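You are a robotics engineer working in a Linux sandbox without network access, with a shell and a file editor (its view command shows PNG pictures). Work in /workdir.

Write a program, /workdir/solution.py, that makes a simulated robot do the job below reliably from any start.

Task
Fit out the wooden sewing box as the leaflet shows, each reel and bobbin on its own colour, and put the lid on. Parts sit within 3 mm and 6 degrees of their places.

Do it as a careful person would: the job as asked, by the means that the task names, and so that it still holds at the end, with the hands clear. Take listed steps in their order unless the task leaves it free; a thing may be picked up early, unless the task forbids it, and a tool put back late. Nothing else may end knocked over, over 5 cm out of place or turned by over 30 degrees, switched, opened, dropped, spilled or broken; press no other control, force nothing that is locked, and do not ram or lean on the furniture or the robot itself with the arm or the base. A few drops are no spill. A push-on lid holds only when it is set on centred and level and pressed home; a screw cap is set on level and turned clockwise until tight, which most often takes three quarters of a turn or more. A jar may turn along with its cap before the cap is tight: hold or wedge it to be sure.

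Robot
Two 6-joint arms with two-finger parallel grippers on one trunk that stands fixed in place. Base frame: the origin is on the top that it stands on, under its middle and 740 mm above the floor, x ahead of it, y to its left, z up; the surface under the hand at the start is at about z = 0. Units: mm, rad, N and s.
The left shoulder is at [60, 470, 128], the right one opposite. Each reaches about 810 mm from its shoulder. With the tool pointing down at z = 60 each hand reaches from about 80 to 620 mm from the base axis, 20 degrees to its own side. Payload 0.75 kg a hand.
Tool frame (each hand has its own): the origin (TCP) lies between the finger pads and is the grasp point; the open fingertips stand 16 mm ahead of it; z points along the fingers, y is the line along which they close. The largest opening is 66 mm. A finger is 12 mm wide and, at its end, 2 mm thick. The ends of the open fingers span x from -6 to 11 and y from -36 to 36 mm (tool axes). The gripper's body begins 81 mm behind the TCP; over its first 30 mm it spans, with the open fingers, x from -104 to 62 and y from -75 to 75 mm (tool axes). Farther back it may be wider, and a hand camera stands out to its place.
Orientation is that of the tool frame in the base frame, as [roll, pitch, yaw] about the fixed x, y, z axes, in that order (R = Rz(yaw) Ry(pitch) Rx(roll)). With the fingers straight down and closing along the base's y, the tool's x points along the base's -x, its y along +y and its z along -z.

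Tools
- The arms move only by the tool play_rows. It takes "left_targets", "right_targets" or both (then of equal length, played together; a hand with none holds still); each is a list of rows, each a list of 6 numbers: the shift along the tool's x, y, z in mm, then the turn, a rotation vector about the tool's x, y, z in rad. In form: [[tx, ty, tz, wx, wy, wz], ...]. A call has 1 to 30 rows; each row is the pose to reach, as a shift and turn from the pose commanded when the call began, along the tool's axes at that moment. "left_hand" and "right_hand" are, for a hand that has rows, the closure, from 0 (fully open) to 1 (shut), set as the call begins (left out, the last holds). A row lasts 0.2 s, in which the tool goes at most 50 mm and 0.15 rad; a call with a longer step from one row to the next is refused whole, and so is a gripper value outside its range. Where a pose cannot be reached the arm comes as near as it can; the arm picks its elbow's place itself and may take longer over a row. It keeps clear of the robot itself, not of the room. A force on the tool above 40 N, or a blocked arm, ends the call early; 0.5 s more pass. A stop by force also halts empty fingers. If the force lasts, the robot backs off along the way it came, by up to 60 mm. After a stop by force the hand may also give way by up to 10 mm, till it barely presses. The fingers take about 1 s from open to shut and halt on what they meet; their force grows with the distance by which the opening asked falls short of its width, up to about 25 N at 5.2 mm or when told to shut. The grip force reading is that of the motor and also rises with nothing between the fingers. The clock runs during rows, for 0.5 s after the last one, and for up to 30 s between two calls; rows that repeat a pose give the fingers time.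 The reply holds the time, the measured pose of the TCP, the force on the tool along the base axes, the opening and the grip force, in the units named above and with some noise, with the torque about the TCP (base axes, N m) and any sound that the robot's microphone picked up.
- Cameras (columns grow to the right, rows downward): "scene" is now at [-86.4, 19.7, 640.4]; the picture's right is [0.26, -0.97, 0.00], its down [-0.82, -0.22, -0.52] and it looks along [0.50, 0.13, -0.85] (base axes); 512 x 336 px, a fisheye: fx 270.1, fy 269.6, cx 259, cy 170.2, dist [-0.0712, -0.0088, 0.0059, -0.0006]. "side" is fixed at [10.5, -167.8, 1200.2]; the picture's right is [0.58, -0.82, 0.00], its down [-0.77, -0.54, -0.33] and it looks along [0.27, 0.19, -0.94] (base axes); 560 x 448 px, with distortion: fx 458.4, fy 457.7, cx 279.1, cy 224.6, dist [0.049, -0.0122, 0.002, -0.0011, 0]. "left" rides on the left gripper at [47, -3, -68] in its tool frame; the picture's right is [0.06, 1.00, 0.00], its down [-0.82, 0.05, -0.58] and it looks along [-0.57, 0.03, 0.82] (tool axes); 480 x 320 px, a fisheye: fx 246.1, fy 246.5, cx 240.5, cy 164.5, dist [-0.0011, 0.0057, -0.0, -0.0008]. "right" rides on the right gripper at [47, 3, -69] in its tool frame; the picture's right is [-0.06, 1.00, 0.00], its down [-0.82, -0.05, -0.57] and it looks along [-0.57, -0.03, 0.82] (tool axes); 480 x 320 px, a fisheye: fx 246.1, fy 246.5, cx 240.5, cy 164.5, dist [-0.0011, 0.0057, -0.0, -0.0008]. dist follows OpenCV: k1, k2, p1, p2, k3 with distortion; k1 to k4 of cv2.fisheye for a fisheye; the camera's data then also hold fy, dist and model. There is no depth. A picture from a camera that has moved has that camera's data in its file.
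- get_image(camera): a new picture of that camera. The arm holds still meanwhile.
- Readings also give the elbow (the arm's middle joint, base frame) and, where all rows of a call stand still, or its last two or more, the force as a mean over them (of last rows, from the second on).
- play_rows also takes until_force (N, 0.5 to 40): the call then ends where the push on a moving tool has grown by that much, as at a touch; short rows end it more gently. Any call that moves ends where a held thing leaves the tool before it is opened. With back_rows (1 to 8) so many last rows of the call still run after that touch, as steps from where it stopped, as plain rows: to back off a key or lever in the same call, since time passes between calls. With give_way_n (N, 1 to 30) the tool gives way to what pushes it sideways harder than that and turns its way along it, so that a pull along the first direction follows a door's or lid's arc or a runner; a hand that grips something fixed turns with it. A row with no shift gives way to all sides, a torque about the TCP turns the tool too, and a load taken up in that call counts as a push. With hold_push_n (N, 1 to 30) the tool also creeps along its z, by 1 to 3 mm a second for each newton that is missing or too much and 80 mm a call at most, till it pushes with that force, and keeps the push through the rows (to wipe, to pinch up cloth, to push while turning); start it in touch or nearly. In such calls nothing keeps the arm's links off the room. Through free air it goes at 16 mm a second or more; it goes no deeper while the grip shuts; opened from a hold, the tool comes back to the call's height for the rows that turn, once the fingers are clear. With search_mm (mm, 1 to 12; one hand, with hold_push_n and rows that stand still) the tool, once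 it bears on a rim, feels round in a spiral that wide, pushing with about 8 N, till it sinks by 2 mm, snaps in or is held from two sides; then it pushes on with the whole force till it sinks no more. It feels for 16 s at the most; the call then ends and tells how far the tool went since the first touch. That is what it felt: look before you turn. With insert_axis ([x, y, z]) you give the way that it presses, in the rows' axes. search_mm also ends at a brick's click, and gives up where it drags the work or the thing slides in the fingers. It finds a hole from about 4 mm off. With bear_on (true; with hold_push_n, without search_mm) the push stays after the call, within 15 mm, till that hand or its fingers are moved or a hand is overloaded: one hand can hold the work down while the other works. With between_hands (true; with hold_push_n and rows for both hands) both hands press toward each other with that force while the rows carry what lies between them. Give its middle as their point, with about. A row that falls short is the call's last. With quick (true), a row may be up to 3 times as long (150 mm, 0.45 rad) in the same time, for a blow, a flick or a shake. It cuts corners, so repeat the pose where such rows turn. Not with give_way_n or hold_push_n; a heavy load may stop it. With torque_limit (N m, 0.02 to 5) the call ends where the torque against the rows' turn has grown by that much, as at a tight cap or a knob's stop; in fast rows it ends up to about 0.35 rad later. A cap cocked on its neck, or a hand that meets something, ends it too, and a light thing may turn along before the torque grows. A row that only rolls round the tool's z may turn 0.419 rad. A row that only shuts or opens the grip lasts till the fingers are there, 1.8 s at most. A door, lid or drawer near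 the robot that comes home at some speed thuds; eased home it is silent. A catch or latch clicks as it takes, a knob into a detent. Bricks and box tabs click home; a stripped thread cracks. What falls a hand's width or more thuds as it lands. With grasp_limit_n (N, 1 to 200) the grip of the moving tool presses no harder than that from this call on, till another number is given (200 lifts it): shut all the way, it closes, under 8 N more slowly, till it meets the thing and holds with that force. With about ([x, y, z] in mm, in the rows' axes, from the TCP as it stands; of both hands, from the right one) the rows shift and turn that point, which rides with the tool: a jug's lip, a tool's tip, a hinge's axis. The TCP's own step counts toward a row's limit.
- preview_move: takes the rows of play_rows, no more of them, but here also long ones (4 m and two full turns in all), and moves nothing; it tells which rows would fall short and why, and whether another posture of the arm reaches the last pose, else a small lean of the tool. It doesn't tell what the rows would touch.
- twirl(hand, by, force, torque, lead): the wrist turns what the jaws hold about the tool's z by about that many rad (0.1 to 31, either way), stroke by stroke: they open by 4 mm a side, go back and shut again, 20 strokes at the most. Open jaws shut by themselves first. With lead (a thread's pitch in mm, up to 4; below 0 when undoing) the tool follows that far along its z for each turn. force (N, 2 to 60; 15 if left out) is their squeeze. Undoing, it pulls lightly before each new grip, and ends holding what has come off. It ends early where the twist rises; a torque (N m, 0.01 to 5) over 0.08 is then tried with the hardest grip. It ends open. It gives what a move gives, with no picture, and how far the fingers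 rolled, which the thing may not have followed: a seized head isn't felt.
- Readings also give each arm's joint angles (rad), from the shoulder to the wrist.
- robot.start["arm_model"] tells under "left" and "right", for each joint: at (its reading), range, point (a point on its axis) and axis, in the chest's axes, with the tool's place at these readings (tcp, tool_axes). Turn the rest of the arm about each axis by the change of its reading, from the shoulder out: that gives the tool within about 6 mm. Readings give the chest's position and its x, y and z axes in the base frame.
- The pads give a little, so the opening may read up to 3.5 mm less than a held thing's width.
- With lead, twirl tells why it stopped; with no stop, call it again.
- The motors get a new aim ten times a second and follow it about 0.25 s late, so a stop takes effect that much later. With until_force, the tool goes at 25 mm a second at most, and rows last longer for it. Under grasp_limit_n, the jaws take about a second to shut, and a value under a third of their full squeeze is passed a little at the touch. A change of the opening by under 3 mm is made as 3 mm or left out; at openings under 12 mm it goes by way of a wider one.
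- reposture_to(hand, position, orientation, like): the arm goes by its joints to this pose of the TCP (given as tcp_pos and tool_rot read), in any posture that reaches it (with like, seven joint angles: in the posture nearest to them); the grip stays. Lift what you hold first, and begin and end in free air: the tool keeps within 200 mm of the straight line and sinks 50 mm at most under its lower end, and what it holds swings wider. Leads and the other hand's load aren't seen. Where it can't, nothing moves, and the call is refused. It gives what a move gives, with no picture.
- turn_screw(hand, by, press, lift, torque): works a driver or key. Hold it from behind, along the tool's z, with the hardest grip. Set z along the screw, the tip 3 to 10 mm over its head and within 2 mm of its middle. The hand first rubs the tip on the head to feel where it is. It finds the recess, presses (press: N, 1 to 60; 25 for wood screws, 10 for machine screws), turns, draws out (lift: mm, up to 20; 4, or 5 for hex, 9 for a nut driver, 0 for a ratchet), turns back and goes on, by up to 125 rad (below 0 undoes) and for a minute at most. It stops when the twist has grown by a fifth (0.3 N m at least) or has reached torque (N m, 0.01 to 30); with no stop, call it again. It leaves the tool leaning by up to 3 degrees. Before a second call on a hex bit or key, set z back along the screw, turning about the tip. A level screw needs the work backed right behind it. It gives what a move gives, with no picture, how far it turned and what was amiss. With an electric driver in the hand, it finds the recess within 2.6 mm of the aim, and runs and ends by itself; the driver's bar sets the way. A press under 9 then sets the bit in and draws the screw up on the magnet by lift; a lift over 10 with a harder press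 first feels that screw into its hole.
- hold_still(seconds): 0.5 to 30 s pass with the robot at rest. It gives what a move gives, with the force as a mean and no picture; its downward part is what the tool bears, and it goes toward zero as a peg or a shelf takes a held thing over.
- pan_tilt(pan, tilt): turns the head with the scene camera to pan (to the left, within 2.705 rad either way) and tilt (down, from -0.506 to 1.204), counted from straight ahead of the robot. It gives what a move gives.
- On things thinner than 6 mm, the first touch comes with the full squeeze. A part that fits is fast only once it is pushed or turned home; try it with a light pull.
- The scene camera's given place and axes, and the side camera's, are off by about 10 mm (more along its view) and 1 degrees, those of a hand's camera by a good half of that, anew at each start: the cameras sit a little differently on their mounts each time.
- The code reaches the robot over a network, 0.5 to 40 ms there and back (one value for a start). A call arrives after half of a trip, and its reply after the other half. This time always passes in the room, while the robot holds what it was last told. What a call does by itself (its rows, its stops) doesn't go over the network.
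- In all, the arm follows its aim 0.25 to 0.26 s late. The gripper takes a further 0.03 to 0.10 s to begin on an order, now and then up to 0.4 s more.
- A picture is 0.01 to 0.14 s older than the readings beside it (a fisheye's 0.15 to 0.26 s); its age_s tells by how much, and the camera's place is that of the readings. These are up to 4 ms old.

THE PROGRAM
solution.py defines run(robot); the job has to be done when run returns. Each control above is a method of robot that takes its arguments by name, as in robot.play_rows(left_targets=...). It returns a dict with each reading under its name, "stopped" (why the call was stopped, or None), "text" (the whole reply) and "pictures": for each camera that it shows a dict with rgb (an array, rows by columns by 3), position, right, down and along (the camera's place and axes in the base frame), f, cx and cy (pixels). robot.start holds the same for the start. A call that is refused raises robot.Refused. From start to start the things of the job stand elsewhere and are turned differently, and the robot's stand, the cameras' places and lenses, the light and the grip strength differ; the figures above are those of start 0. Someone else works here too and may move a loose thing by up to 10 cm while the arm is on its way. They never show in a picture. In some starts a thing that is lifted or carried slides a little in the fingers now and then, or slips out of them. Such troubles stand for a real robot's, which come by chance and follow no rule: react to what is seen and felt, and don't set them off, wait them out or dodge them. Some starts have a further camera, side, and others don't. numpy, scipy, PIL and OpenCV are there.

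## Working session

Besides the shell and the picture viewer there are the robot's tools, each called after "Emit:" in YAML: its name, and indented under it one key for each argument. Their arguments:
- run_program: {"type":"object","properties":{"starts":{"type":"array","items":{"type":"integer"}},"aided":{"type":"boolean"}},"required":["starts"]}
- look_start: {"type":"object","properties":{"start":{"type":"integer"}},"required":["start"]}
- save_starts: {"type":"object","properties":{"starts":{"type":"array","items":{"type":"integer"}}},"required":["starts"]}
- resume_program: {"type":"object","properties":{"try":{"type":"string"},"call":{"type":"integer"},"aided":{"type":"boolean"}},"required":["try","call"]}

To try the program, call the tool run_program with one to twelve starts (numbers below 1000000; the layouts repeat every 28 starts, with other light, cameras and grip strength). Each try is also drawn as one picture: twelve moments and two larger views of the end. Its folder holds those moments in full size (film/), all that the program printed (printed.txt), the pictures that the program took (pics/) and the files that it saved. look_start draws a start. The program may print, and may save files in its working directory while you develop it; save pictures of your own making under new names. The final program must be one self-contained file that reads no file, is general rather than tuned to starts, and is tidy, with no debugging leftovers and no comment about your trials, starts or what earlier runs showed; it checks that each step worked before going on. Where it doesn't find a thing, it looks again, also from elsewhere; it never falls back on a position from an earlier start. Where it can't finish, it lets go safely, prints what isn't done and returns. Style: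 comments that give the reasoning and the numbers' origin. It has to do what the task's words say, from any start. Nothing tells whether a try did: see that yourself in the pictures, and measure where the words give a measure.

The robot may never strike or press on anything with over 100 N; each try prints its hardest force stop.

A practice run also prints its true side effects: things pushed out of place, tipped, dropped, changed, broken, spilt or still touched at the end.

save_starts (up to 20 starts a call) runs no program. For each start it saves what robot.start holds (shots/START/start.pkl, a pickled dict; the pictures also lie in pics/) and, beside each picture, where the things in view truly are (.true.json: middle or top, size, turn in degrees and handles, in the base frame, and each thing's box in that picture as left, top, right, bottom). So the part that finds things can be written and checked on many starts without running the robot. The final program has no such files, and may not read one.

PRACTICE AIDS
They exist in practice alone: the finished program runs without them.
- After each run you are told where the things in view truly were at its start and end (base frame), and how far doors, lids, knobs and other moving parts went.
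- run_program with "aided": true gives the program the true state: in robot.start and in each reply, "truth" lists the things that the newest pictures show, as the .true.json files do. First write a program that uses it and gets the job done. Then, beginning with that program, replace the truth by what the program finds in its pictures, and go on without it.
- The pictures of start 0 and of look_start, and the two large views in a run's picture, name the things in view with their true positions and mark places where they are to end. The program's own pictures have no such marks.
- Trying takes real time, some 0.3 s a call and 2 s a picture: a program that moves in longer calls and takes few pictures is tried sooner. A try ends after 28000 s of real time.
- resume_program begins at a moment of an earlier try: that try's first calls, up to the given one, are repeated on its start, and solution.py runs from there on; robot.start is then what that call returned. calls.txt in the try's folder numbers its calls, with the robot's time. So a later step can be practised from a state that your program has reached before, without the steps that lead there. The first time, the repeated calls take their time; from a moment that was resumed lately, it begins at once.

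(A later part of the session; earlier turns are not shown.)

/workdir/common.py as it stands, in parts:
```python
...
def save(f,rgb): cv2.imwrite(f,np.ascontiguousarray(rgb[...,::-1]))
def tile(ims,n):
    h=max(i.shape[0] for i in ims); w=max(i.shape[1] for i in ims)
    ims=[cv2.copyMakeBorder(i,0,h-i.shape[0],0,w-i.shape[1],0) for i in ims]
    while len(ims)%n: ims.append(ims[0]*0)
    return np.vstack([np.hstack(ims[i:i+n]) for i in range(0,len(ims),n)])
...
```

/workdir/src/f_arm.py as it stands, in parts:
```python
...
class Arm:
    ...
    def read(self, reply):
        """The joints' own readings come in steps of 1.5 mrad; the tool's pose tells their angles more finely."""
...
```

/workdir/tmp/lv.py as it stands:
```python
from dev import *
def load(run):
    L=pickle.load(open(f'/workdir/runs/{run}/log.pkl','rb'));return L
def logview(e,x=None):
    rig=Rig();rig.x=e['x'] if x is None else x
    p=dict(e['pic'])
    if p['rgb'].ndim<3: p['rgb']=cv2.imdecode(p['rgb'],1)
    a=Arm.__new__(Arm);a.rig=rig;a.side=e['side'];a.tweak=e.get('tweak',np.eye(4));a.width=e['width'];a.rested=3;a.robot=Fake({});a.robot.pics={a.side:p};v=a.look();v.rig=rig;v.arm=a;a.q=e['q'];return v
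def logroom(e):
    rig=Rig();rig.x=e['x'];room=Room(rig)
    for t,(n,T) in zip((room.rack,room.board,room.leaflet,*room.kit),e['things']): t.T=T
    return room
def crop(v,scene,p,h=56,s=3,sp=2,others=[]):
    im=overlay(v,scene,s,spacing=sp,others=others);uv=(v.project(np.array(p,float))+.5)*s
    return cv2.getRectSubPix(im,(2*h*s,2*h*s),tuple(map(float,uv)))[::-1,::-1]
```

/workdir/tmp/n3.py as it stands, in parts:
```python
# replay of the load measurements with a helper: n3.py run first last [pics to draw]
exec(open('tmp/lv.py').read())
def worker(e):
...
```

View /workdir/tmp/o.png

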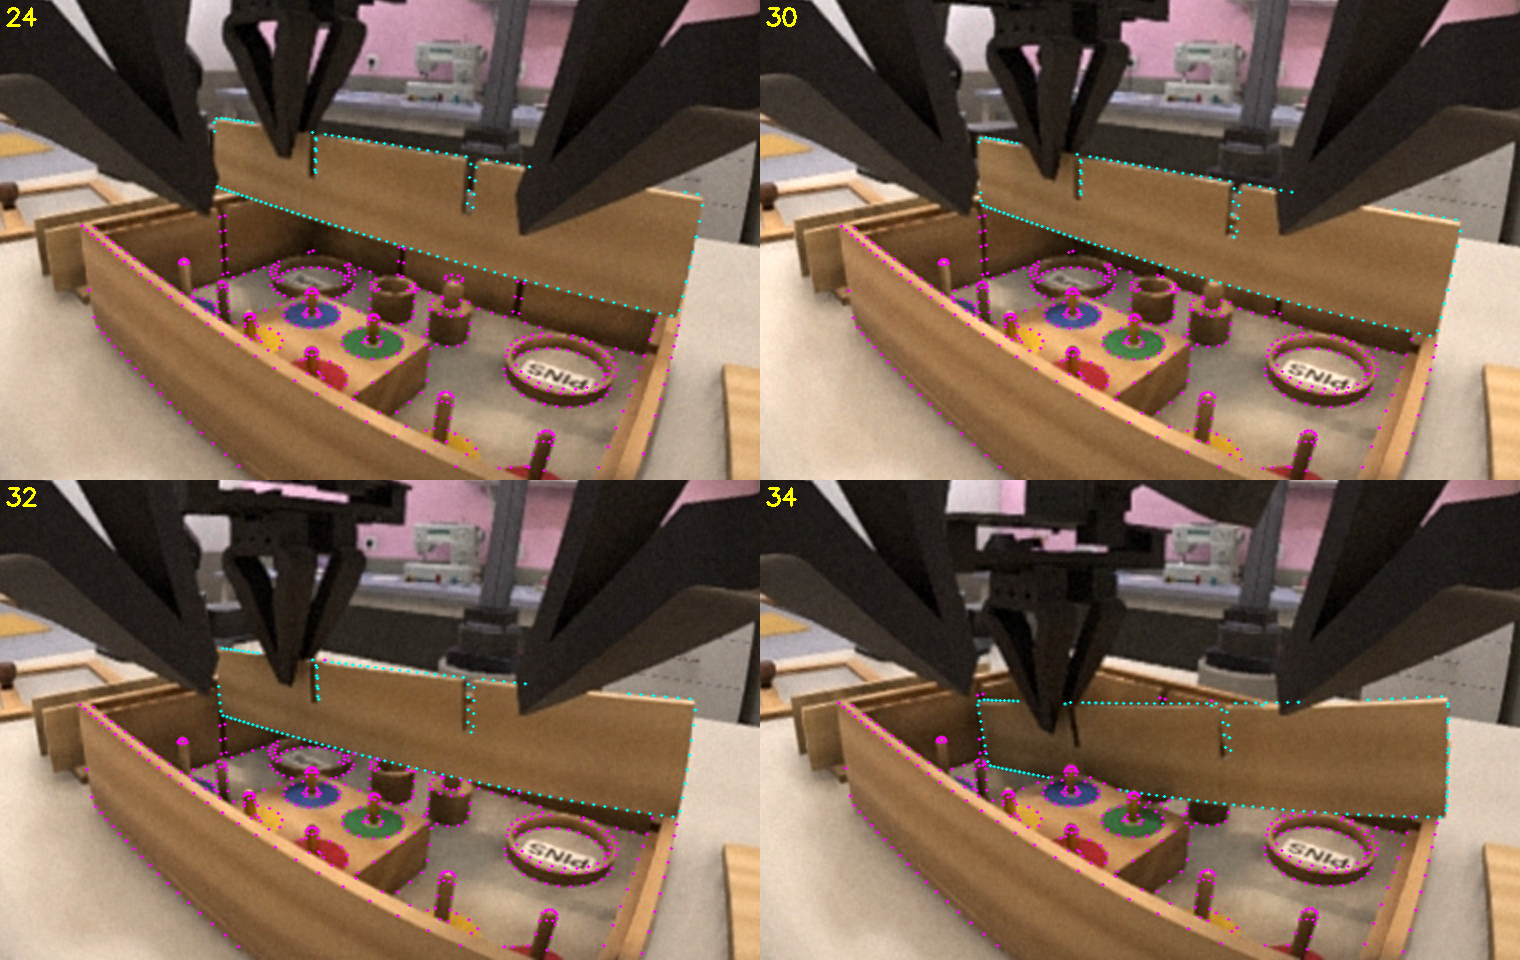

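```bash
cd /workdir; grep -v "^ *[0-9]* \(check\|sweep\|found\|calibrate\)" runs/026_start5/notes.txt | cut -c1-150 | tail -32; cat > tmp/n4.py <<'E'
exec(open('tmp/lv.py').read())
L=load(sys.argv[1])['log'];ims=[]
for i in map(int,sys.argv[2:]):
    e=L[i-1];im=cv2.imdecode(e['pic']['rgb'],1);im=big(np.clip(im*1.2,0,255).astype(np.uint8),1.5)[::-1,::-1].copy();cv2.putText(im,str(i),(5,25),0,.8,(255,255,0),2);ims.append(im)
save('tmp/o.png',tile(ims,2))
print([t for t in L[-1]['truth'] if 'long' in t['name']])
E
./py tmp/n4.py 026_start5 22 23 28 29; grep -h "left the tool" runs/*/printed.txt runs/*/notes.txt 2>/dev/null | wc -l; grep -l "left the tool" runs/*/printed.txt
```

```text
 16 large rack 40 1.00 0.65 326 0.74 [ -7.2 -14.4]
 17 large lid 40 0.40 0.31 146 0.98 [ -5.  -13.8]
 19 large leaflet 40 0.36 0.34 488 0.36 [-17.5 -15.6]
 19 large leaflet 125 0.36 0.29 496 0.28 [-23.4 -26.3]
 22 large leaflet 40 0.50 0.33 545 0.26 [-29.3 -22.3]
 22 large leaflet 125 0.50 0.30 545 0.26 [-29.3 -22.3]
 25 large rack 40 0.93 0.54 282 0.80 [-0.3  0.6]
 25 large rack 40 0.93 0.61 281 0.69 [-0.3  0.6]
 26 large leaflet 40 0.60 0.36 786 0.36 [-16.  -15.3]
 26 large leaflet 125 0.60 0.32 789 0.35 [-18.  -15.1]
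 27 == long divider right seat 2.90 [ 356.1 -277.7    8. ] 0.00
 28 large lid 40 0.45 0.52 186 0.98 [ 0.1 -0.2]
 28 refit long divider 86 0.74 [0.1 0.  0.4]
 29 refit long divider 78 0.90 [-0.4  0.2 -0.2]
 29 grasp [ 0.4  0.2 -0. ] 2.90
 29 TROUBLE stopped in row 5 (right hand): the held thing left the tool; the commanded pose is now the measured one
 29 rack 0.80
 30 large rack 40 1.00 0.63 273 0.43 [-5.9 21.2]
 30 large rack 40 1.00 0.73 280 0.68 [ -8.2 -10.6]
 30 TROUBLE the long divider is not to be found
 30 rack 0.80
 31 large rack 40 1.00 0.63 275 0.42 [-5.9 21.2]
 31 large rack 40 1.00 0.73 280 0.67 [ -8.2 -10.7]
 31 TROUBLE the long divider is not to be found
 31 rack 0.80
 32 large rack 40 1.00 0.64 277 0.43 [-5.7 21.2]
 32 large rack 40 1.00 0.74 282 0.70 [ -8.1 -10.7]
 32 TROUBLE the long divider is not to be found
 32 rack 0.81
 33 large rack 40 1.00 0.62 275 0.44 [-5.9 21.5]
 33 large rack 40 1.00 0.73 278 0.69 [ -8.3 -10.6]
 33 TROUBLE the long divider is not to be found
[{'name': 'long divider', 'centre': [354.0, -278.0, 42.0], 'size': [268.0, 4.0, 44.0], 'yaw': -5.0, 'tilt': 9, 'foot_top_z': [0.0, 85.0]}]
2
runs/026_start5/printed.txt
```

View /workdir/tmp/o.png

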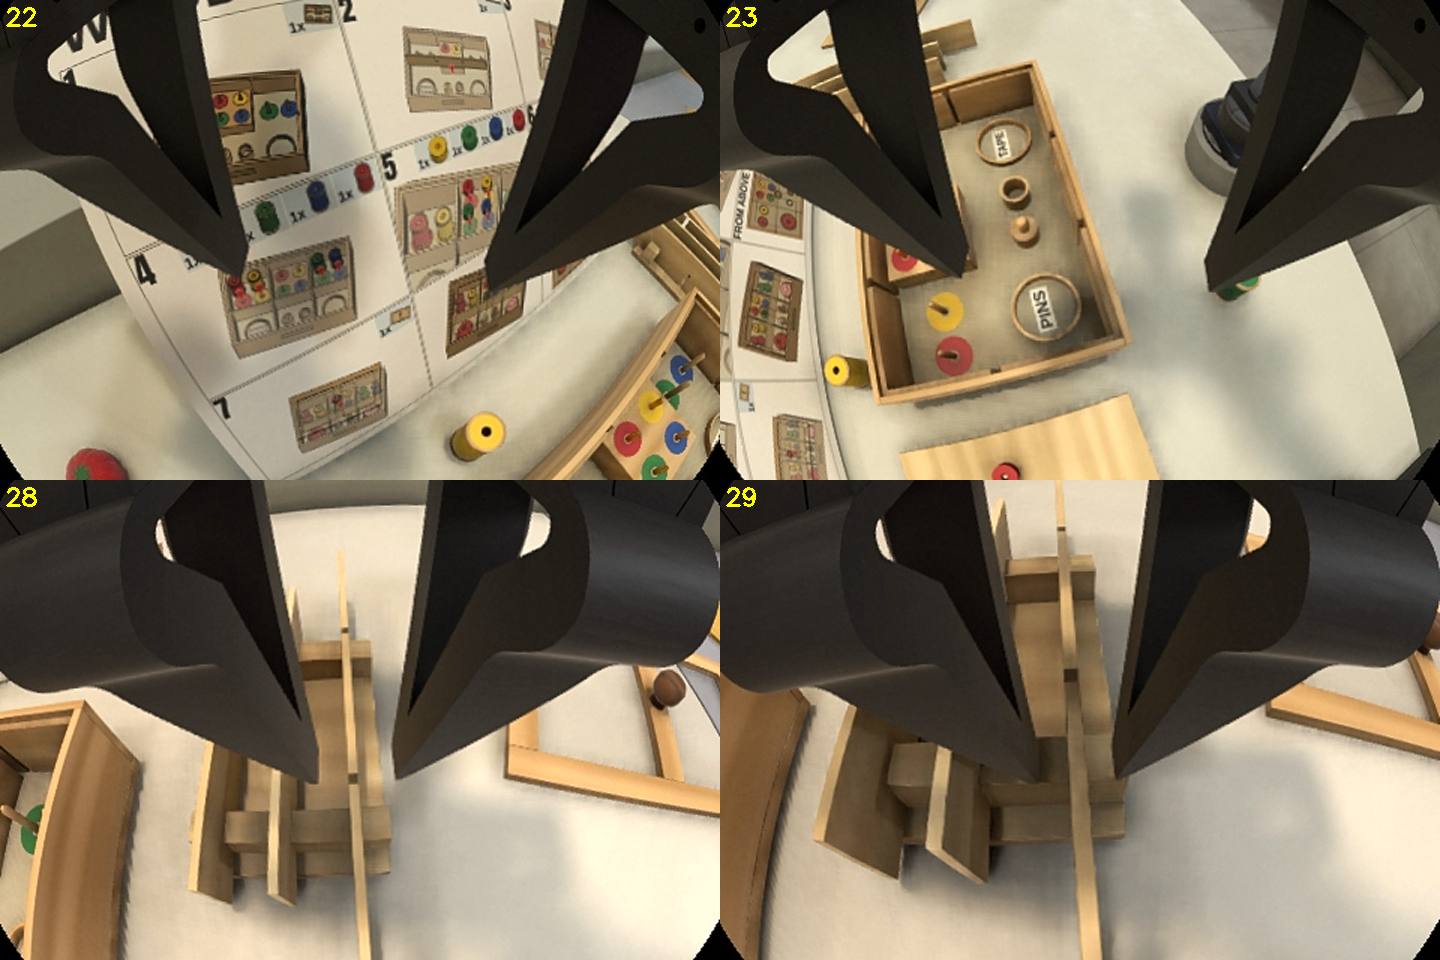

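```bash
cd /workdir && wc -l src/*.py && cat build && cat devhead.py devtail.py && cat tmp/ed.py
```

```text
   142 src/a_geom.py
   171 src/b_shape.py
   149 src/c_fit.py
    60 src/d_chain.py
   199 src/e_things.py
   266 src/f_arm.py
    41 src/g_box.py
   152 src/g_match.py
   108 src/h_room.py
   187 src/i_plan.py
   204 src/j_worker.py
   382 src/k_find.py
   334 src/l_job.py
  2395 total
#!/bin/bash
cd /workdir; cat devhead.py src/[a-y]_*.py $1 devtail.py > solution.py; python -c "import ast;ast.parse(open('solution.py').read())"; python -m pyflakes solution.py 2>/dev/null | grep -v "imported but\|redefinition"
import pickle,time,sys
import numpy as np
np.set_printoptions(suppress=True,linewidth=200,precision=1)
LOG=[];TAG=[''];NOTES=[]
def note(*a):
    s=' '.join('%.2f'%x if isinstance(x,(float,np.floating)) else str(x).replace('np.float64','') for x in a);NOTES.append('%3d '%len(LOG)+s)

_look=Arm.look
def look_logged(a):
    real=a.robot
    class F:
        def get_image(s,camera): s.o=real.get_image(camera=camera);return s.o
        def play_rows(s,**k): return real.play_rows(**k)
    f=a.robot=F()
    try: v=_look(a)
    finally: a.robot=real
    p=dict(f.o['pictures'][a.side]);p['rgb']=cv2.imencode('.jpg',p['rgb'],[1,97,cv2.IMWRITE_JPEG_SAMPLING_FACTOR,cv2.IMWRITE_JPEG_SAMPLING_FACTOR_444])[1]
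    J=JOB[0]
    LOG.append(dict(side=a.side,pic=p,tag=TAG[0],q=a.q,aim=a.aim,width=a.width,x=a.rig.x.copy(),tweak=a.tweak,force=a.force,truth=f.o.get('truth'),hold=a.hold,held=a.held and a.held.name,
        things=[(t.name,t.T) for t in (J.room.rack,J.room.board,J.room.leaflet,*J.room.kit)],seated=[t.seated for t in J.room.kit],walls={k:w.T for k,w in J.room.walls.items()},other=(a.mate.q,a.mate.width)));return v
Arm.look=look_logged;JOB=[]
_hv=Finder.head_view
HEAD=[]
def hv(s):
    v=_hv(s);HEAD.append(copy.copy(v));HEAD[-1].smooth=HEAD[-1].others=None;HEAD[-1]=HEAD[-1].__dict__;return v
Finder.head_view=hv
_init=Worker.__init__
def init_logged(s,robot): _init(s,robot);JOB.append(s)
Worker.__init__=init_logged
def from_truth(room,tr):
    by={t.name:t for t in room.kit}
    for t in tr:
        n=t['name'];c=np.array(t['centre'],float);yaw=t['yaw']*DEG
        if 'box' in n: room.rig.put_box(flat_pose(c[0],c[1],0,yaw),5);continue
        if n=='long divider':
            T=flat_pose(c[0],c[1],8,yaw);by[n].T=T;room.rack.T=T@flat_pose(0,32,-8)
            for th,y in zip(room.kit[1:3],(32,64)): th.T=T@flat_pose(0,y)
            continue
        if n=='short divider': continue
        th=by[n.replace(' cotton','').replace(' plastic','').replace('round ','').replace('silver ','')]
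        R=rot((0,0,yaw))@rot((0,t.get('tilt',0)*DEG,0));th.T=pose(c-R[:,2]*th.shape.height/2,R)
    a,b=by['red bobbin'].T[:3,3],by['blue bobbin'].T[:3,3];d=b-a;m=(a+b)/2
    room.board.T=flat_pose(m[0],m[1],0,np.arctan2(d[1],d[0])-np.pi/2)@flat_pose(-8,0)
_run=globals().get('run')
def run(robot):
    t0=time.process_time()
    try: (globals().get('run2') or _run)(robot)
    finally:
        pickle.dump(dict(log=LOG,head=HEAD,start=robot.start),open('log.pkl','wb'));open('notes.txt','w').write('\n'.join(NOTES)+'\n');print('cpu',round(time.process_time()-t0),'pictures',len(LOG))
def sub(f,a,b,n=1):
    f='/workdir/src/'+f+'.py';s=open(f).read();assert a in s,(f,a);open(f,'w').write(s.replace(a,b) if n==0 else s.replace(a,b,n))
def cut(f,a,b,new):
    f='/workdir/src/'+f+'.py';s=open(f).read();i=s.index(a);j=s.index(b,i) if b else len(s);open(f,'w').write(s[:i]+new+s[j:])
```

```bash
cd /workdir && cat src/a_geom.py src/b_shape.py src/c_fit.py
```

```text
import copy
import itertools

import cv2
import numpy as np
from scipy.optimize import least_squares
from scipy.spatial.transform import Rotation

# ----------------------------------------------------------------------------------------------
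# Poses (4 x 4 matrices, mm and rad) and cameras
# ----------------------------------------------------------------------------------------------
UP = np.array([0.0, 0.0, 1.0])
DEG = np.pi / 180
norm = np.linalg.norm


def unit(v):
    return v / np.maximum(norm(v, axis=-1, keepdims=True), 1e-12)


def wrap(angle, period=2 * np.pi):
    return (angle + period / 2) % period - period / 2


def rot(w):
    return cv2.Rodrigues(np.array(w, float))[0]


def rotvec(R):
    return Rotation.from_matrix(R[:3, :3]).as_rotvec()


def pose(p=(0, 0, 0), R=None):
    T = np.eye(4)
    T[:3, 3] = p
    if R is not None:
        T[:3, :3] = R
    return T


def flat_pose(x, y, z=0.0, yaw=0.0):
    return pose((x, y, z), rot((0, 0, yaw)))


def inv(T):
    return pose(-T[:3, :3].T @ T[:3, 3], T[:3, :3].T)


def apply(T, P):
    return np.asarray(P, float) @ T[:3, :3].T + T[:3, 3]


def step(T, d):
    """T shifted by d[:3] and turned by d[3:] about its own origin, along the outer axes."""
    return pose(T[:3, 3] + d[:3], rot(d[3:]) @ T[:3, :3])


def gap(A, B):
    """The d for which step(B, d) is A."""
    return np.r_[A[:3, 3] - B[:3, 3], rotvec(A[:3, :3] @ B[:3, :3].T)]


def shifted(T, v):
    return pose(T[:3, 3] + v, T[:3, :3])


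def raised(T, dz):
    return shifted(T, UP * dz)


def heading(T):
    return np.arctan2(T[1, 0], T[0, 0])


def lean(T):
    return np.arccos(np.clip(T[2, 2], -1, 1))


def skew(v):
    return np.array([[0, -v[2], v[1]], [v[2], 0, -v[0]], [-v[1], v[0], 0]])


class View:
    """One picture of a fisheye camera, with the best knowledge T of where the camera was."""

    def __init__(self, picture):
        self.rgb = np.asarray(picture["rgb"])
        self.h, self.w = self.rgb.shape[:2]
        self.focal = np.array([picture["f"], picture["fy"]], float)
        self.f = self.focal[0]
        self.centre = np.array([picture["cx"], picture["cy"]], float)
        self.dist = np.array(picture["dist"], float)
        u, _, vt = np.linalg.svd(np.stack([picture[k] for k in ("right", "down", "along")], 1))
        self.T = pose(picture["position"], u @ vt)
        self.box_seen, self.sharp, self.from_the_side = None, None, False
        self.smooth = cv2.GaussianBlur(self.rgb.astype(np.float32), (0, 0), 0.6)
        # The lens's image circle ends about 1.1 rad off the axis.
        rows, cols = np.mgrid[:self.h, :self.w]
        self.free = np.hypot(cols - self.centre[0], rows - self.centre[1]) < 1.07 * self.bend(1.07) * self.f

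    def bend(self, angle):
        a2, k = angle * angle, self.dist
        return 1 + a2 * (k[0] + a2 * (k[1] + a2 * (k[2] + a2 * k[3])))

    def pixels(self, Q):
        """Pixels of points given in the camera's own axes."""
        r = np.maximum(np.hypot(Q[..., 0], Q[..., 1]), 1e-9)
        angle = np.minimum(np.arctan2(r, Q[..., 2]), 1.5)
        return Q[..., :2] * (angle * self.bend(angle) / r)[..., None] * self.focal + self.centre

    def project(self, P):
        return self.pixels(apply(inv(self.T), P))

    def rays(self, uv):
        """Unit rays of pixels, in the camera's own axes."""
        xy = (np.asarray(uv, float) - self.centre) / self.focal
        r = np.maximum(norm(xy, axis=-1), 1e-9)
        angle = r
        for _ in range(6):
            angle = r / self.bend(angle)
        return np.concatenate([xy * (np.sin(angle) / r)[..., None], np.cos(angle)[..., None]], -1)

    def on_level(self, uv, z):
        """Where the rays of pixels meet the level z."""
        d = self.rays(uv) @ self.T[:3, :3].T
        return self.T[:3, 3] + d * ((z - self.T[2, 3]) / np.minimum(d[..., 2:], -1e-3))

    def sees(self, uv, margin=2):
        """Which pixels lie in the picture and are not hidden by the robot."""
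        col, row = np.round(uv[..., 0]).astype(int), np.round(uv[..., 1]).astype(int)
        inside = (col >= margin) & (col < self.w - margin) & (row >= margin) & (row < self.h - margin)
        return inside & self.free[np.clip(row, 0, self.h - 1), np.clip(col, 0, self.w - 1)]

    def sample(self, uv, image=None):
        """Values of the picture at pixels (an array of at most 32000 x 32000 x 2)."""
        image = self.smooth if image is None else image
        uv = uv.astype(np.float32)
        if uv.ndim == 2:
            return self.sample(uv[None], image)[0]
        return cv2.remap(image, uv[..., 0], uv[..., 1], cv2.INTER_LINEAR, borderMode=cv2.BORDER_REPLICATE)


# ----------------------------------------------------------------------------------------------
# Shapes: things made of blocks and turned parts, which can be ray-cast and have edges
# ----------------------------------------------------------------------------------------------
# Colours of upward faces as the cameras show them where the table top reads TABLE. Only their
# ratios are used, so that brightness and colour cast drop out.
TABLE = (190, 180, 155)
WOOD = (182, 142, 90)
FELT = (130, 118, 91)
DIM = (70, 46, 20)
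PAPER = (200, 185, 155)
BRASS = (160, 112, 30)
BLACK = (32, 30, 28)


class Shape:
    def __init__(self):
        self.blocks, self.segments, self.lines, self.rims = [], [], [], []
        self.solids, self.fixed = [], {}
        # A dull thing may be lighter or darker than the shadows behind it.
        self.shiny = self.dull = False

    def solid(self, x, y, z, radius=0.0):
        """Room that the hands must keep out of: a block, grown sideways by radius."""
        self.solids.append([*np.mean([x, y, z], 1), *np.ptp([x, y, z], axis=1) / 2, radius])
        return self

    def post(self, x, y, z, radius):
        return self.solid((x, x), (y, y), z, radius)

    def block(self, x, y, z, colour, shade=0.6, edges=True):
        """A block over the ranges x, y, z; its sides are darker than its top by shade."""
        self.blocks.append([x[0], y[0], z[0], x[1], y[1], z[1], *colour, shade])
        if edges:
            for a in (0, 1):
                for b in (0, 1):
                    self.line((x[0], y[a], z[b]), (x[1], y[a], z[b]))
                    self.line((x[a], y[0], z[b]), (x[a], y[1], z[b]))
                    self.line((x[a], y[b], z[0]), (x[a], y[b], z[1]))
        return self

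    def line(self, a, b):
        self.lines.append([*a, *b])

    def turned(self, x, y, profile, colour, shade=0.6):
        """The surface that the (radius, z) points sweep about an upright axis through x, y."""
        for a, b in zip(profile, profile[1:]):
            self.segments.append([x, y, *a, *b, *colour, shade])
        for r, z in profile:
            if r > 0 and [x, y, r, z] not in self.rims:
                self.rims.append([x, y, r, z])
        return self

    def cast(self, eye, d):
        """Distance, colour and normal where rays from eye along d first meet the shape."""
        n = len(d)
        best, look, normal = np.full(n, np.inf), np.zeros((n, 4)), np.zeros((n, 3))
        every = np.arange(n)
        d = np.where(np.abs(d) < 1e-9, 1e-9, d)
        if self.blocks:
            B = np.array(self.blocks, float)
            enter, leave = [], []
            for k in range(3):
                a, b = (B[:, k] - eye[k]) / d[:, k:k + 1], (B[:, k + 3] - eye[k]) / d[:, k:k + 1]
                enter.append(np.minimum(a, b))
                leave.append(np.maximum(a, b))
            t = np.maximum(np.maximum(enter[0], enter[1]), enter[2])
            t = np.where((t <= np.minimum(np.minimum(leave[0], leave[1]), leave[2])) & (t > 0), t, np.inf)
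            i = t.argmin(1)
            axis = np.stack([e[every, i] for e in enter], 1).argmax(1)
            best, look = t[every, i], B[i, 6:]
            normal[every, axis] = -np.sign(d[every, axis])
        for x, y, segments, middle, reach in self.lathes():
            o = eye - (x, y, 0)
            to_middle = UP * middle - o
            near = np.flatnonzero(to_middle @ to_middle - (d @ to_middle) ** 2 < reach ** 2)
            if not len(near):
                continue
            e = d[near]
            dd, od, oo = (e[:, :2] ** 2).sum(1)[:, None], (e[:, :2] @ o[:2])[:, None], o[:2] @ o[:2]
            r0, z0, r1, z1 = segments[:, 2:6].T
            level = np.abs(z1 - z0) < 1e-6
            slope = (r1 - r0) / np.where(level, 1, z1 - z0)
            r_eye, dz = r0 + slope * (o[2] - z0), e[:, 2:]
            a, b, c = dd - (slope * dz) ** 2, od - r_eye * slope * dz, oo - r_eye ** 2
            root = np.sqrt(np.maximum(b * b - a * c, 0))
            t = np.full(a.shape, np.inf)
            for sign in (-1, 1):
                s = (-b + sign * root) / np.where(np.abs(a) < 1e-12, 1e-12, a)
                z = o[2] + s * dz
                t = np.where((root > 0) & (s > 0) & (s < t) & ((z - z0) * (z - z1) <= 0) & ~level, s, t)
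            s = (z0 - o[2]) / dz
            rr = oo + 2 * s * od + s * s * dd
            t = np.where(level & (s > 0) & ((rr - r0 ** 2) * (rr - r1 ** 2) <= 0), s, t)
            i = t.argmin(1)
            t = t[np.arange(len(near)), i]
            hit = t < best[near]
            i, t, e, near = i[hit], t[hit], e[hit], near[hit]
            out = unit((o + e * t[:, None])[:, :2])
            m = unit(np.c_[out * (z1 - z0)[i, None], (r0 - r1)[i]])
            best[near], look[near] = t, segments[i, 6:]
            normal[near] = -m * np.sign((m * e).sum(1))[:, None]
        return best, look, normal

    def ball(self):
        """The middle and radius of a ball round all that can be seen of the shape."""
        if not hasattr(self, "bounds"):
            P = [b[k:k + 3] for b in self.blocks for k in (0, 3)]
            P += [(x + k * r, y + k * r, z) for x, y, r, z in self.rims for k in (-1, 1)]
            self.bounds = (np.min(P, 0) + np.max(P, 0)) / 2, norm(np.ptp(P, axis=0)) / 2 + 2
        return self.bounds

    def lathes(self):
        """The turned segments by axis, with a ball round each group to skip rays that miss it."""
        if not hasattr(self, "groups"):
            S, self.groups = np.array(self.segments, float).reshape(-1, 10), []
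            for x, y in np.unique(S[:, :2], axis=0):
                G = S[(S[:, 0] == x) & (S[:, 1] == y)]
                z = G[:, [3, 5]]
                reach = np.hypot(G[:, [2, 4]].max(), np.ptp(z) / 2) + 0.1
                self.groups.append((x, y, G, (z.min() + z.max()) / 2, reach))
        return self.groups

    def edges(self, eye, spacing):
        """Points and tangents of all sharp edges, and of the outlines of turned parts from eye."""
        if spacing not in self.fixed:
            P, D = [np.zeros((0, 3))], [np.zeros((0, 3))]
            for line in np.array(self.lines, float):
                a, b = line[:3], line[3:]
                n = int(norm(b - a) / (1.5 * spacing))
                P.append(a + np.outer((np.arange(n) + 0.5) / max(n, 1), b - a))
                D.append(np.tile(unit(b - a), (n, 1)))
            for x, y, r, z in self.rims:
                n = max(8, int(2 * np.pi * r / spacing))
                c, s = np.cos(np.arange(n) * 2 * np.pi / n), np.sin(np.arange(n) * 2 * np.pi / n)
                P.append(np.c_[x + r * c, y + r * s, np.full(n, z)])
                D.append(np.c_[-s, c, np.zeros(n)])
            self.fixed[spacing] = np.vstack(P), np.vstack(D)
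        P, D = [[a] for a in self.fixed[spacing]]
        for x, y, r0, z0, r1, z1, *_ in self.segments:
            if z1 == z0:
                continue
            away, toward = np.hypot(eye[0] - x, eye[1] - y), np.arctan2(eye[1] - y, eye[0] - x)
            cos = (r0 + (r1 - r0) / (z1 - z0) * (eye[2] - z0)) / max(away, 1e-6)
            if abs(cos) >= 1:
                continue
            n = max(1, int(np.hypot(r1 - r0, z1 - z0) / spacing))
            for angle in (toward + np.arccos(cos), toward - np.arccos(cos)):
                c, s = np.cos(angle), np.sin(angle)
                a, b = np.array([x + r0 * c, y + r0 * s, z0]), np.array([x + r1 * c, y + r1 * s, z1])
                P.append(a + np.outer((np.arange(n) + 0.5) / n, b - a))
                D.append(np.tile(unit(b - a), (n, 1)))
        return np.vstack(P), np.vstack(D)


def cast(scene, eye, d):
    """Distance, shaded colour and index (-1: the table) of what rays meet in [(shape, pose), ...]."""
    best = np.where(d[:, 2] < -1e-3, -eye[2] / np.minimum(d[:, 2], -1e-3), 1e4)
    colour, which = np.tile(np.array(TABLE, float), (len(d), 1)), np.full(len(d), -1)
    for i, (shape, T) in enumerate(scene):
        middle, radius = shape.ball()
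        to_middle = apply(T, middle) - eye
        near = np.flatnonzero(to_middle @ to_middle - (d @ to_middle) ** 2 < radius ** 2)
        if len(near):
            t, look, normal = shape.cast(apply(inv(T), eye), d[near] @ T[:3, :3])
            hit = t < best[near]
            facing_up = np.clip(normal[hit] @ T[2, :3], 0, 1)[:, None]
            colour[near[hit]] = look[hit, :3] * (look[hit, 3:] + (1 - look[hit, 3:]) * facing_up)
            best[near[hit]], which[near[hit]] = t[hit], i
    return best, colour, which


# ----------------------------------------------------------------------------------------------
# Fitting a shape's edges to a picture
# ----------------------------------------------------------------------------------------------
# Brightness and two colour differences of log RGB. Shadows change only the first, so it counts less.
OPPONENT = np.array([[0.2, 0.2, 0.2], [0.9, -0.9, 0.0], [0.45, 0.45, -0.9]]).T


def tone(rgb):
    return np.log(np.asarray(rgb, np.float32) + 12) @ OPPONENT


class Edges:
    """Points P with tangents D on a thing's edges, and the change of tone expected across each.

    Across those marked either_way the change may also go the other way; where none is given, any clear
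    change will do. That goes for all edges of a shiny thing, which mirrors what is round it."""

    def __init__(self, view, P, D, change, either_way=False, shiny=False):
        self.view, self.P, self.D, self.change, self.shiny = view, P, D, change, shiny
        self.either_way, self.vague = np.zeros(len(P), bool) | either_way, ~change.any(1)

    def __len__(self):
        return len(self.P)

    def where(self, T):
        uv = self.view.project(apply(T, self.P))
        along = unit(self.view.project(apply(T, self.P + 0.1 * self.D)) - uv)
        return uv, along, along[:, ::-1] * (1, -1)

    def profiles(self, T, reach):
        """Every half pixel across each edge: how fast the picture changes, and how well that suits."""
        uv, along, across = self.where(T)
        s = np.arange(-reach - 1.0, reach + 1.1, 0.5)
        line = uv[:, None] + across[:, None] * s[None, :, None]
        rgb = sum(self.view.sample(line + k * along[:, None]) for k in (-1.0, 0.0, 1.0)) / 3
        slope = rgb[:, 2:] - rgb[:, :-2]
        change = (slope / (rgb[:, 1:-1] + 12)) @ OPPONENT
        likeness = (unit(change) * unit(self.change)[:, None]).sum(2)
        likeness[self.either_way] = np.abs(likeness[self.either_way])
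        # The edge lies where the plain values change fastest; the logarithm's peak is off to the dark side.
        strength = norm((slope / (rgb.mean(1, keepdims=True) + 12)) @ OPPONENT, axis=2)
        clear = np.minimum(1, norm(change, axis=2) / (0.1 * norm(self.change, axis=1) + 1e-6)[:, None])
        good = np.clip((likeness - 0.3) / 0.5, 0, 1) * clear
        good[self.vague] = np.clip(norm(change[self.vague], axis=2) / 0.04 - 0.4, 0, 1)
        if self.shiny:
            # Less the slope of its surroundings (2.5 px), a soft shadow leaves nothing.
            change = np.float32(change[..., 0])
            strength = np.abs(change - cv2.GaussianBlur(change, (0, 1), 5, sigmaY=0.01)) * 2
            good = np.clip(strength / 0.015 - 0.4, 0, 1)
        return s[1:-1], strength, good * self.view.sees(line[:, 1:-1])

    def measure(self, T, reach):
        """For each edge the normal of the plane through the camera in which it is seen, and a weight."""
        s, strength, good = self.profiles(T, reach)
        inner = strength[:, 1:-1]
        peak = (inner >= strength[:, :-2]) & (inner > strength[:, 2:])
        score = peak * good[:, 1:-1] * np.sqrt(inner) * np.exp(-0.5 * (s[1:-1] / reach) ** 2)
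        k, i, found = score.argmax(1) + 1, np.arange(len(self)), score.max(1) > 0
        a, b, c = strength[i, k - 1], strength[i, k], strength[i, k + 1]
        offset = s[k] + 0.25 * (a - c) / np.minimum(a - 2 * b + c, -1e-9) * found
        uv, along, across = self.where(T)
        uv = uv + across * offset[:, None]
        plane = unit(np.cross(self.view.rays(uv), self.view.rays(uv + along)))
        return plane @ self.view.T[:3, :3].T, found * good[i, k] ** 2

    def misfit(self, T, plane):
        """The edges' distances from their planes in pixels, and how a step of T changes them."""
        P = apply(T, self.P)
        ray = P - self.view.T[:3, 3]
        plane = plane * (self.view.f / norm(ray, axis=1))[:, None]
        return (plane * ray).sum(1), np.c_[plane, np.cross(P - T[:3, 3], plane)]

    def suits(self, T, reach, moves):
        """How well the edges suit the picture after each of many moves of their pixels (moves x edges x 2)."""
        s, strength, good = self.profiles(T, reach)
        good = cv2.GaussianBlur((good * np.minimum(strength / 0.1, 1)).astype(np.float32), (0, 1), 2.5, sigmaY=0.01)
        k = np.round((np.einsum("mei,ei->me", moves, self.where(T)[2]) - s[0]) * 2).astype(int)
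        return good[np.arange(len(self)), np.clip(k, 0, len(s) - 1)].mean(1)

    def slid(self, T, reach, turns=(0.0,)):
        """T after the slide and turn across the picture, within reach pixels, that suits the edges best."""
        uv, grid = self.where(T)[0], np.arange(-reach, reach + 0.1, 1.5, np.float32)
        slides, best = np.stack(np.meshgrid(grid, grid), -1).reshape(-1, 1, 2), (-1, None)
        for turn in turns:
            moves = slides + np.float32(turn * (uv - uv.mean(0))[:, ::-1] * (1, -1))
            score = self.suits(T, 1.5 * reach, moves)
            best = max(best, (score.max(), moves[score.argmax()]), key=lambda b: b[0])
        R = Rotation.align_vectors(self.view.rays(uv + best[1]), self.view.rays(uv))[0].as_matrix()
        return self.view.T @ pose(R=R) @ inv(self.view.T) @ T


def visible_edges(view, shape, T, others=(), spacing=2.5, whole=False):
    """The edges of a shape at T that the view should show clearly, with the others in the way.

    With whole, all of its outline counts, whatever lies behind it."""
    eye, to_camera = view.T[:3, 3], inv(view.T) @ T
    P, D = shape.edges(apply(inv(T), eye), spacing)
    Q = apply(to_camera, P)
    uv = view.pixels(Q)
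    along = view.pixels(apply(to_camera, P + 0.1 * D)) - uv
    # An edge seen nearly end on (under 0.2 of its full size) has no clear direction.
    keep = view.sees(uv, 3) & (norm(along, axis=1) > 0.02 * view.f / norm(Q, axis=1))
    P, D, Q, uv, across = P[keep], D[keep], Q[keep], uv[keep], unit(along[keep])[:, ::-1] * (1, -1)
    scene = [(shape, T), *others]
    keep = cast(scene, eye, unit(Q) @ view.T[:3, :3].T)[0] > norm(Q, axis=1) - 0.7
    P, D, uv, across = P[keep], D[keep], uv[keep], across[keep]
    sides = np.vstack([uv + k * across for k in (-1.6, -0.4, 0.4, 1.6)])
    _, colour, which = cast(scene, eye, view.rays(sides) @ view.T[:3, :3].T)
    colour, own = tone(colour).reshape(4, -1, 3), which.reshape(4, -1)[1:3] == 0
    change, outline = colour[2] - colour[1], own[0] != own[1]
    # Another edge within 1.6 px would pull this one aside; a change under 0.1 is lost in the grain.
    crowding = norm(colour[0] - colour[1], axis=1) + norm(colour[3] - colour[2], axis=1)
    keep = own.any(0) & (norm(change, axis=1) > 0.1) & (crowding < 0.6 * norm(change, axis=1))
    if whole or shape.shiny:
        keep, change[outline] = keep | outline, 0
    keep &= view.sees(uv + 3 * across) & view.sees(uv - 3 * across)
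    return Edges(view, P[keep], D[keep], change[keep], outline[keep] & shape.dull, shape.shiny)


class Fit:
    """The pose T at which a thing's edges suit the pictures best.

    edges_at(T) lists the Edges in each picture, prior is the information (6 x 6) that the first
    guess carries, and each reach is one round that seeks the edges within so many pixels.
    The result holds the pictures' own information, the number of edges and the share that was met."""

    def __init__(self, edges_at, guess, prior, reaches=(6, 3, 2), begin=None):
        self.T, self.info, self.count, self.share = guess if begin is None else begin, np.zeros((6, 6)), 0, 0.0
        for reach in reaches:
            seen = [(e, *e.measure(self.T, reach)) for e in edges_at(self.T) if len(e)]
            if not seen:
                self.info, self.count, self.share = np.zeros((6, 6)), 0, 0.0
                return
            good = np.concatenate([w for _, _, w in seen])
            for _ in range(5):
                r, J = (np.concatenate(a) for a in zip(*(e.misfit(self.T, plane) for e, plane, _ in seen)))
                # Cauchy weights. Neighbours share their errors, so each edge counts as good to 1 px only.
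                w = good / (1 + (4 * r / reach) ** 2)
                self.info = J.T * w @ J
                pull = J.T @ (w * r) + prior @ gap(self.T, guess)
                self.T = step(self.T, -np.linalg.solve(self.info + prior, pull))
            self.count, self.share = len(r), np.mean((good > 0.3) & (np.abs(r) < 1))


def information(shift, turn):
    """The information of a pose known to so many mm and rad (one number each, or one for each axis)."""
    return np.diag(1 / np.r_[np.ones(3) * shift, np.ones(3) * turn] ** 2)
```

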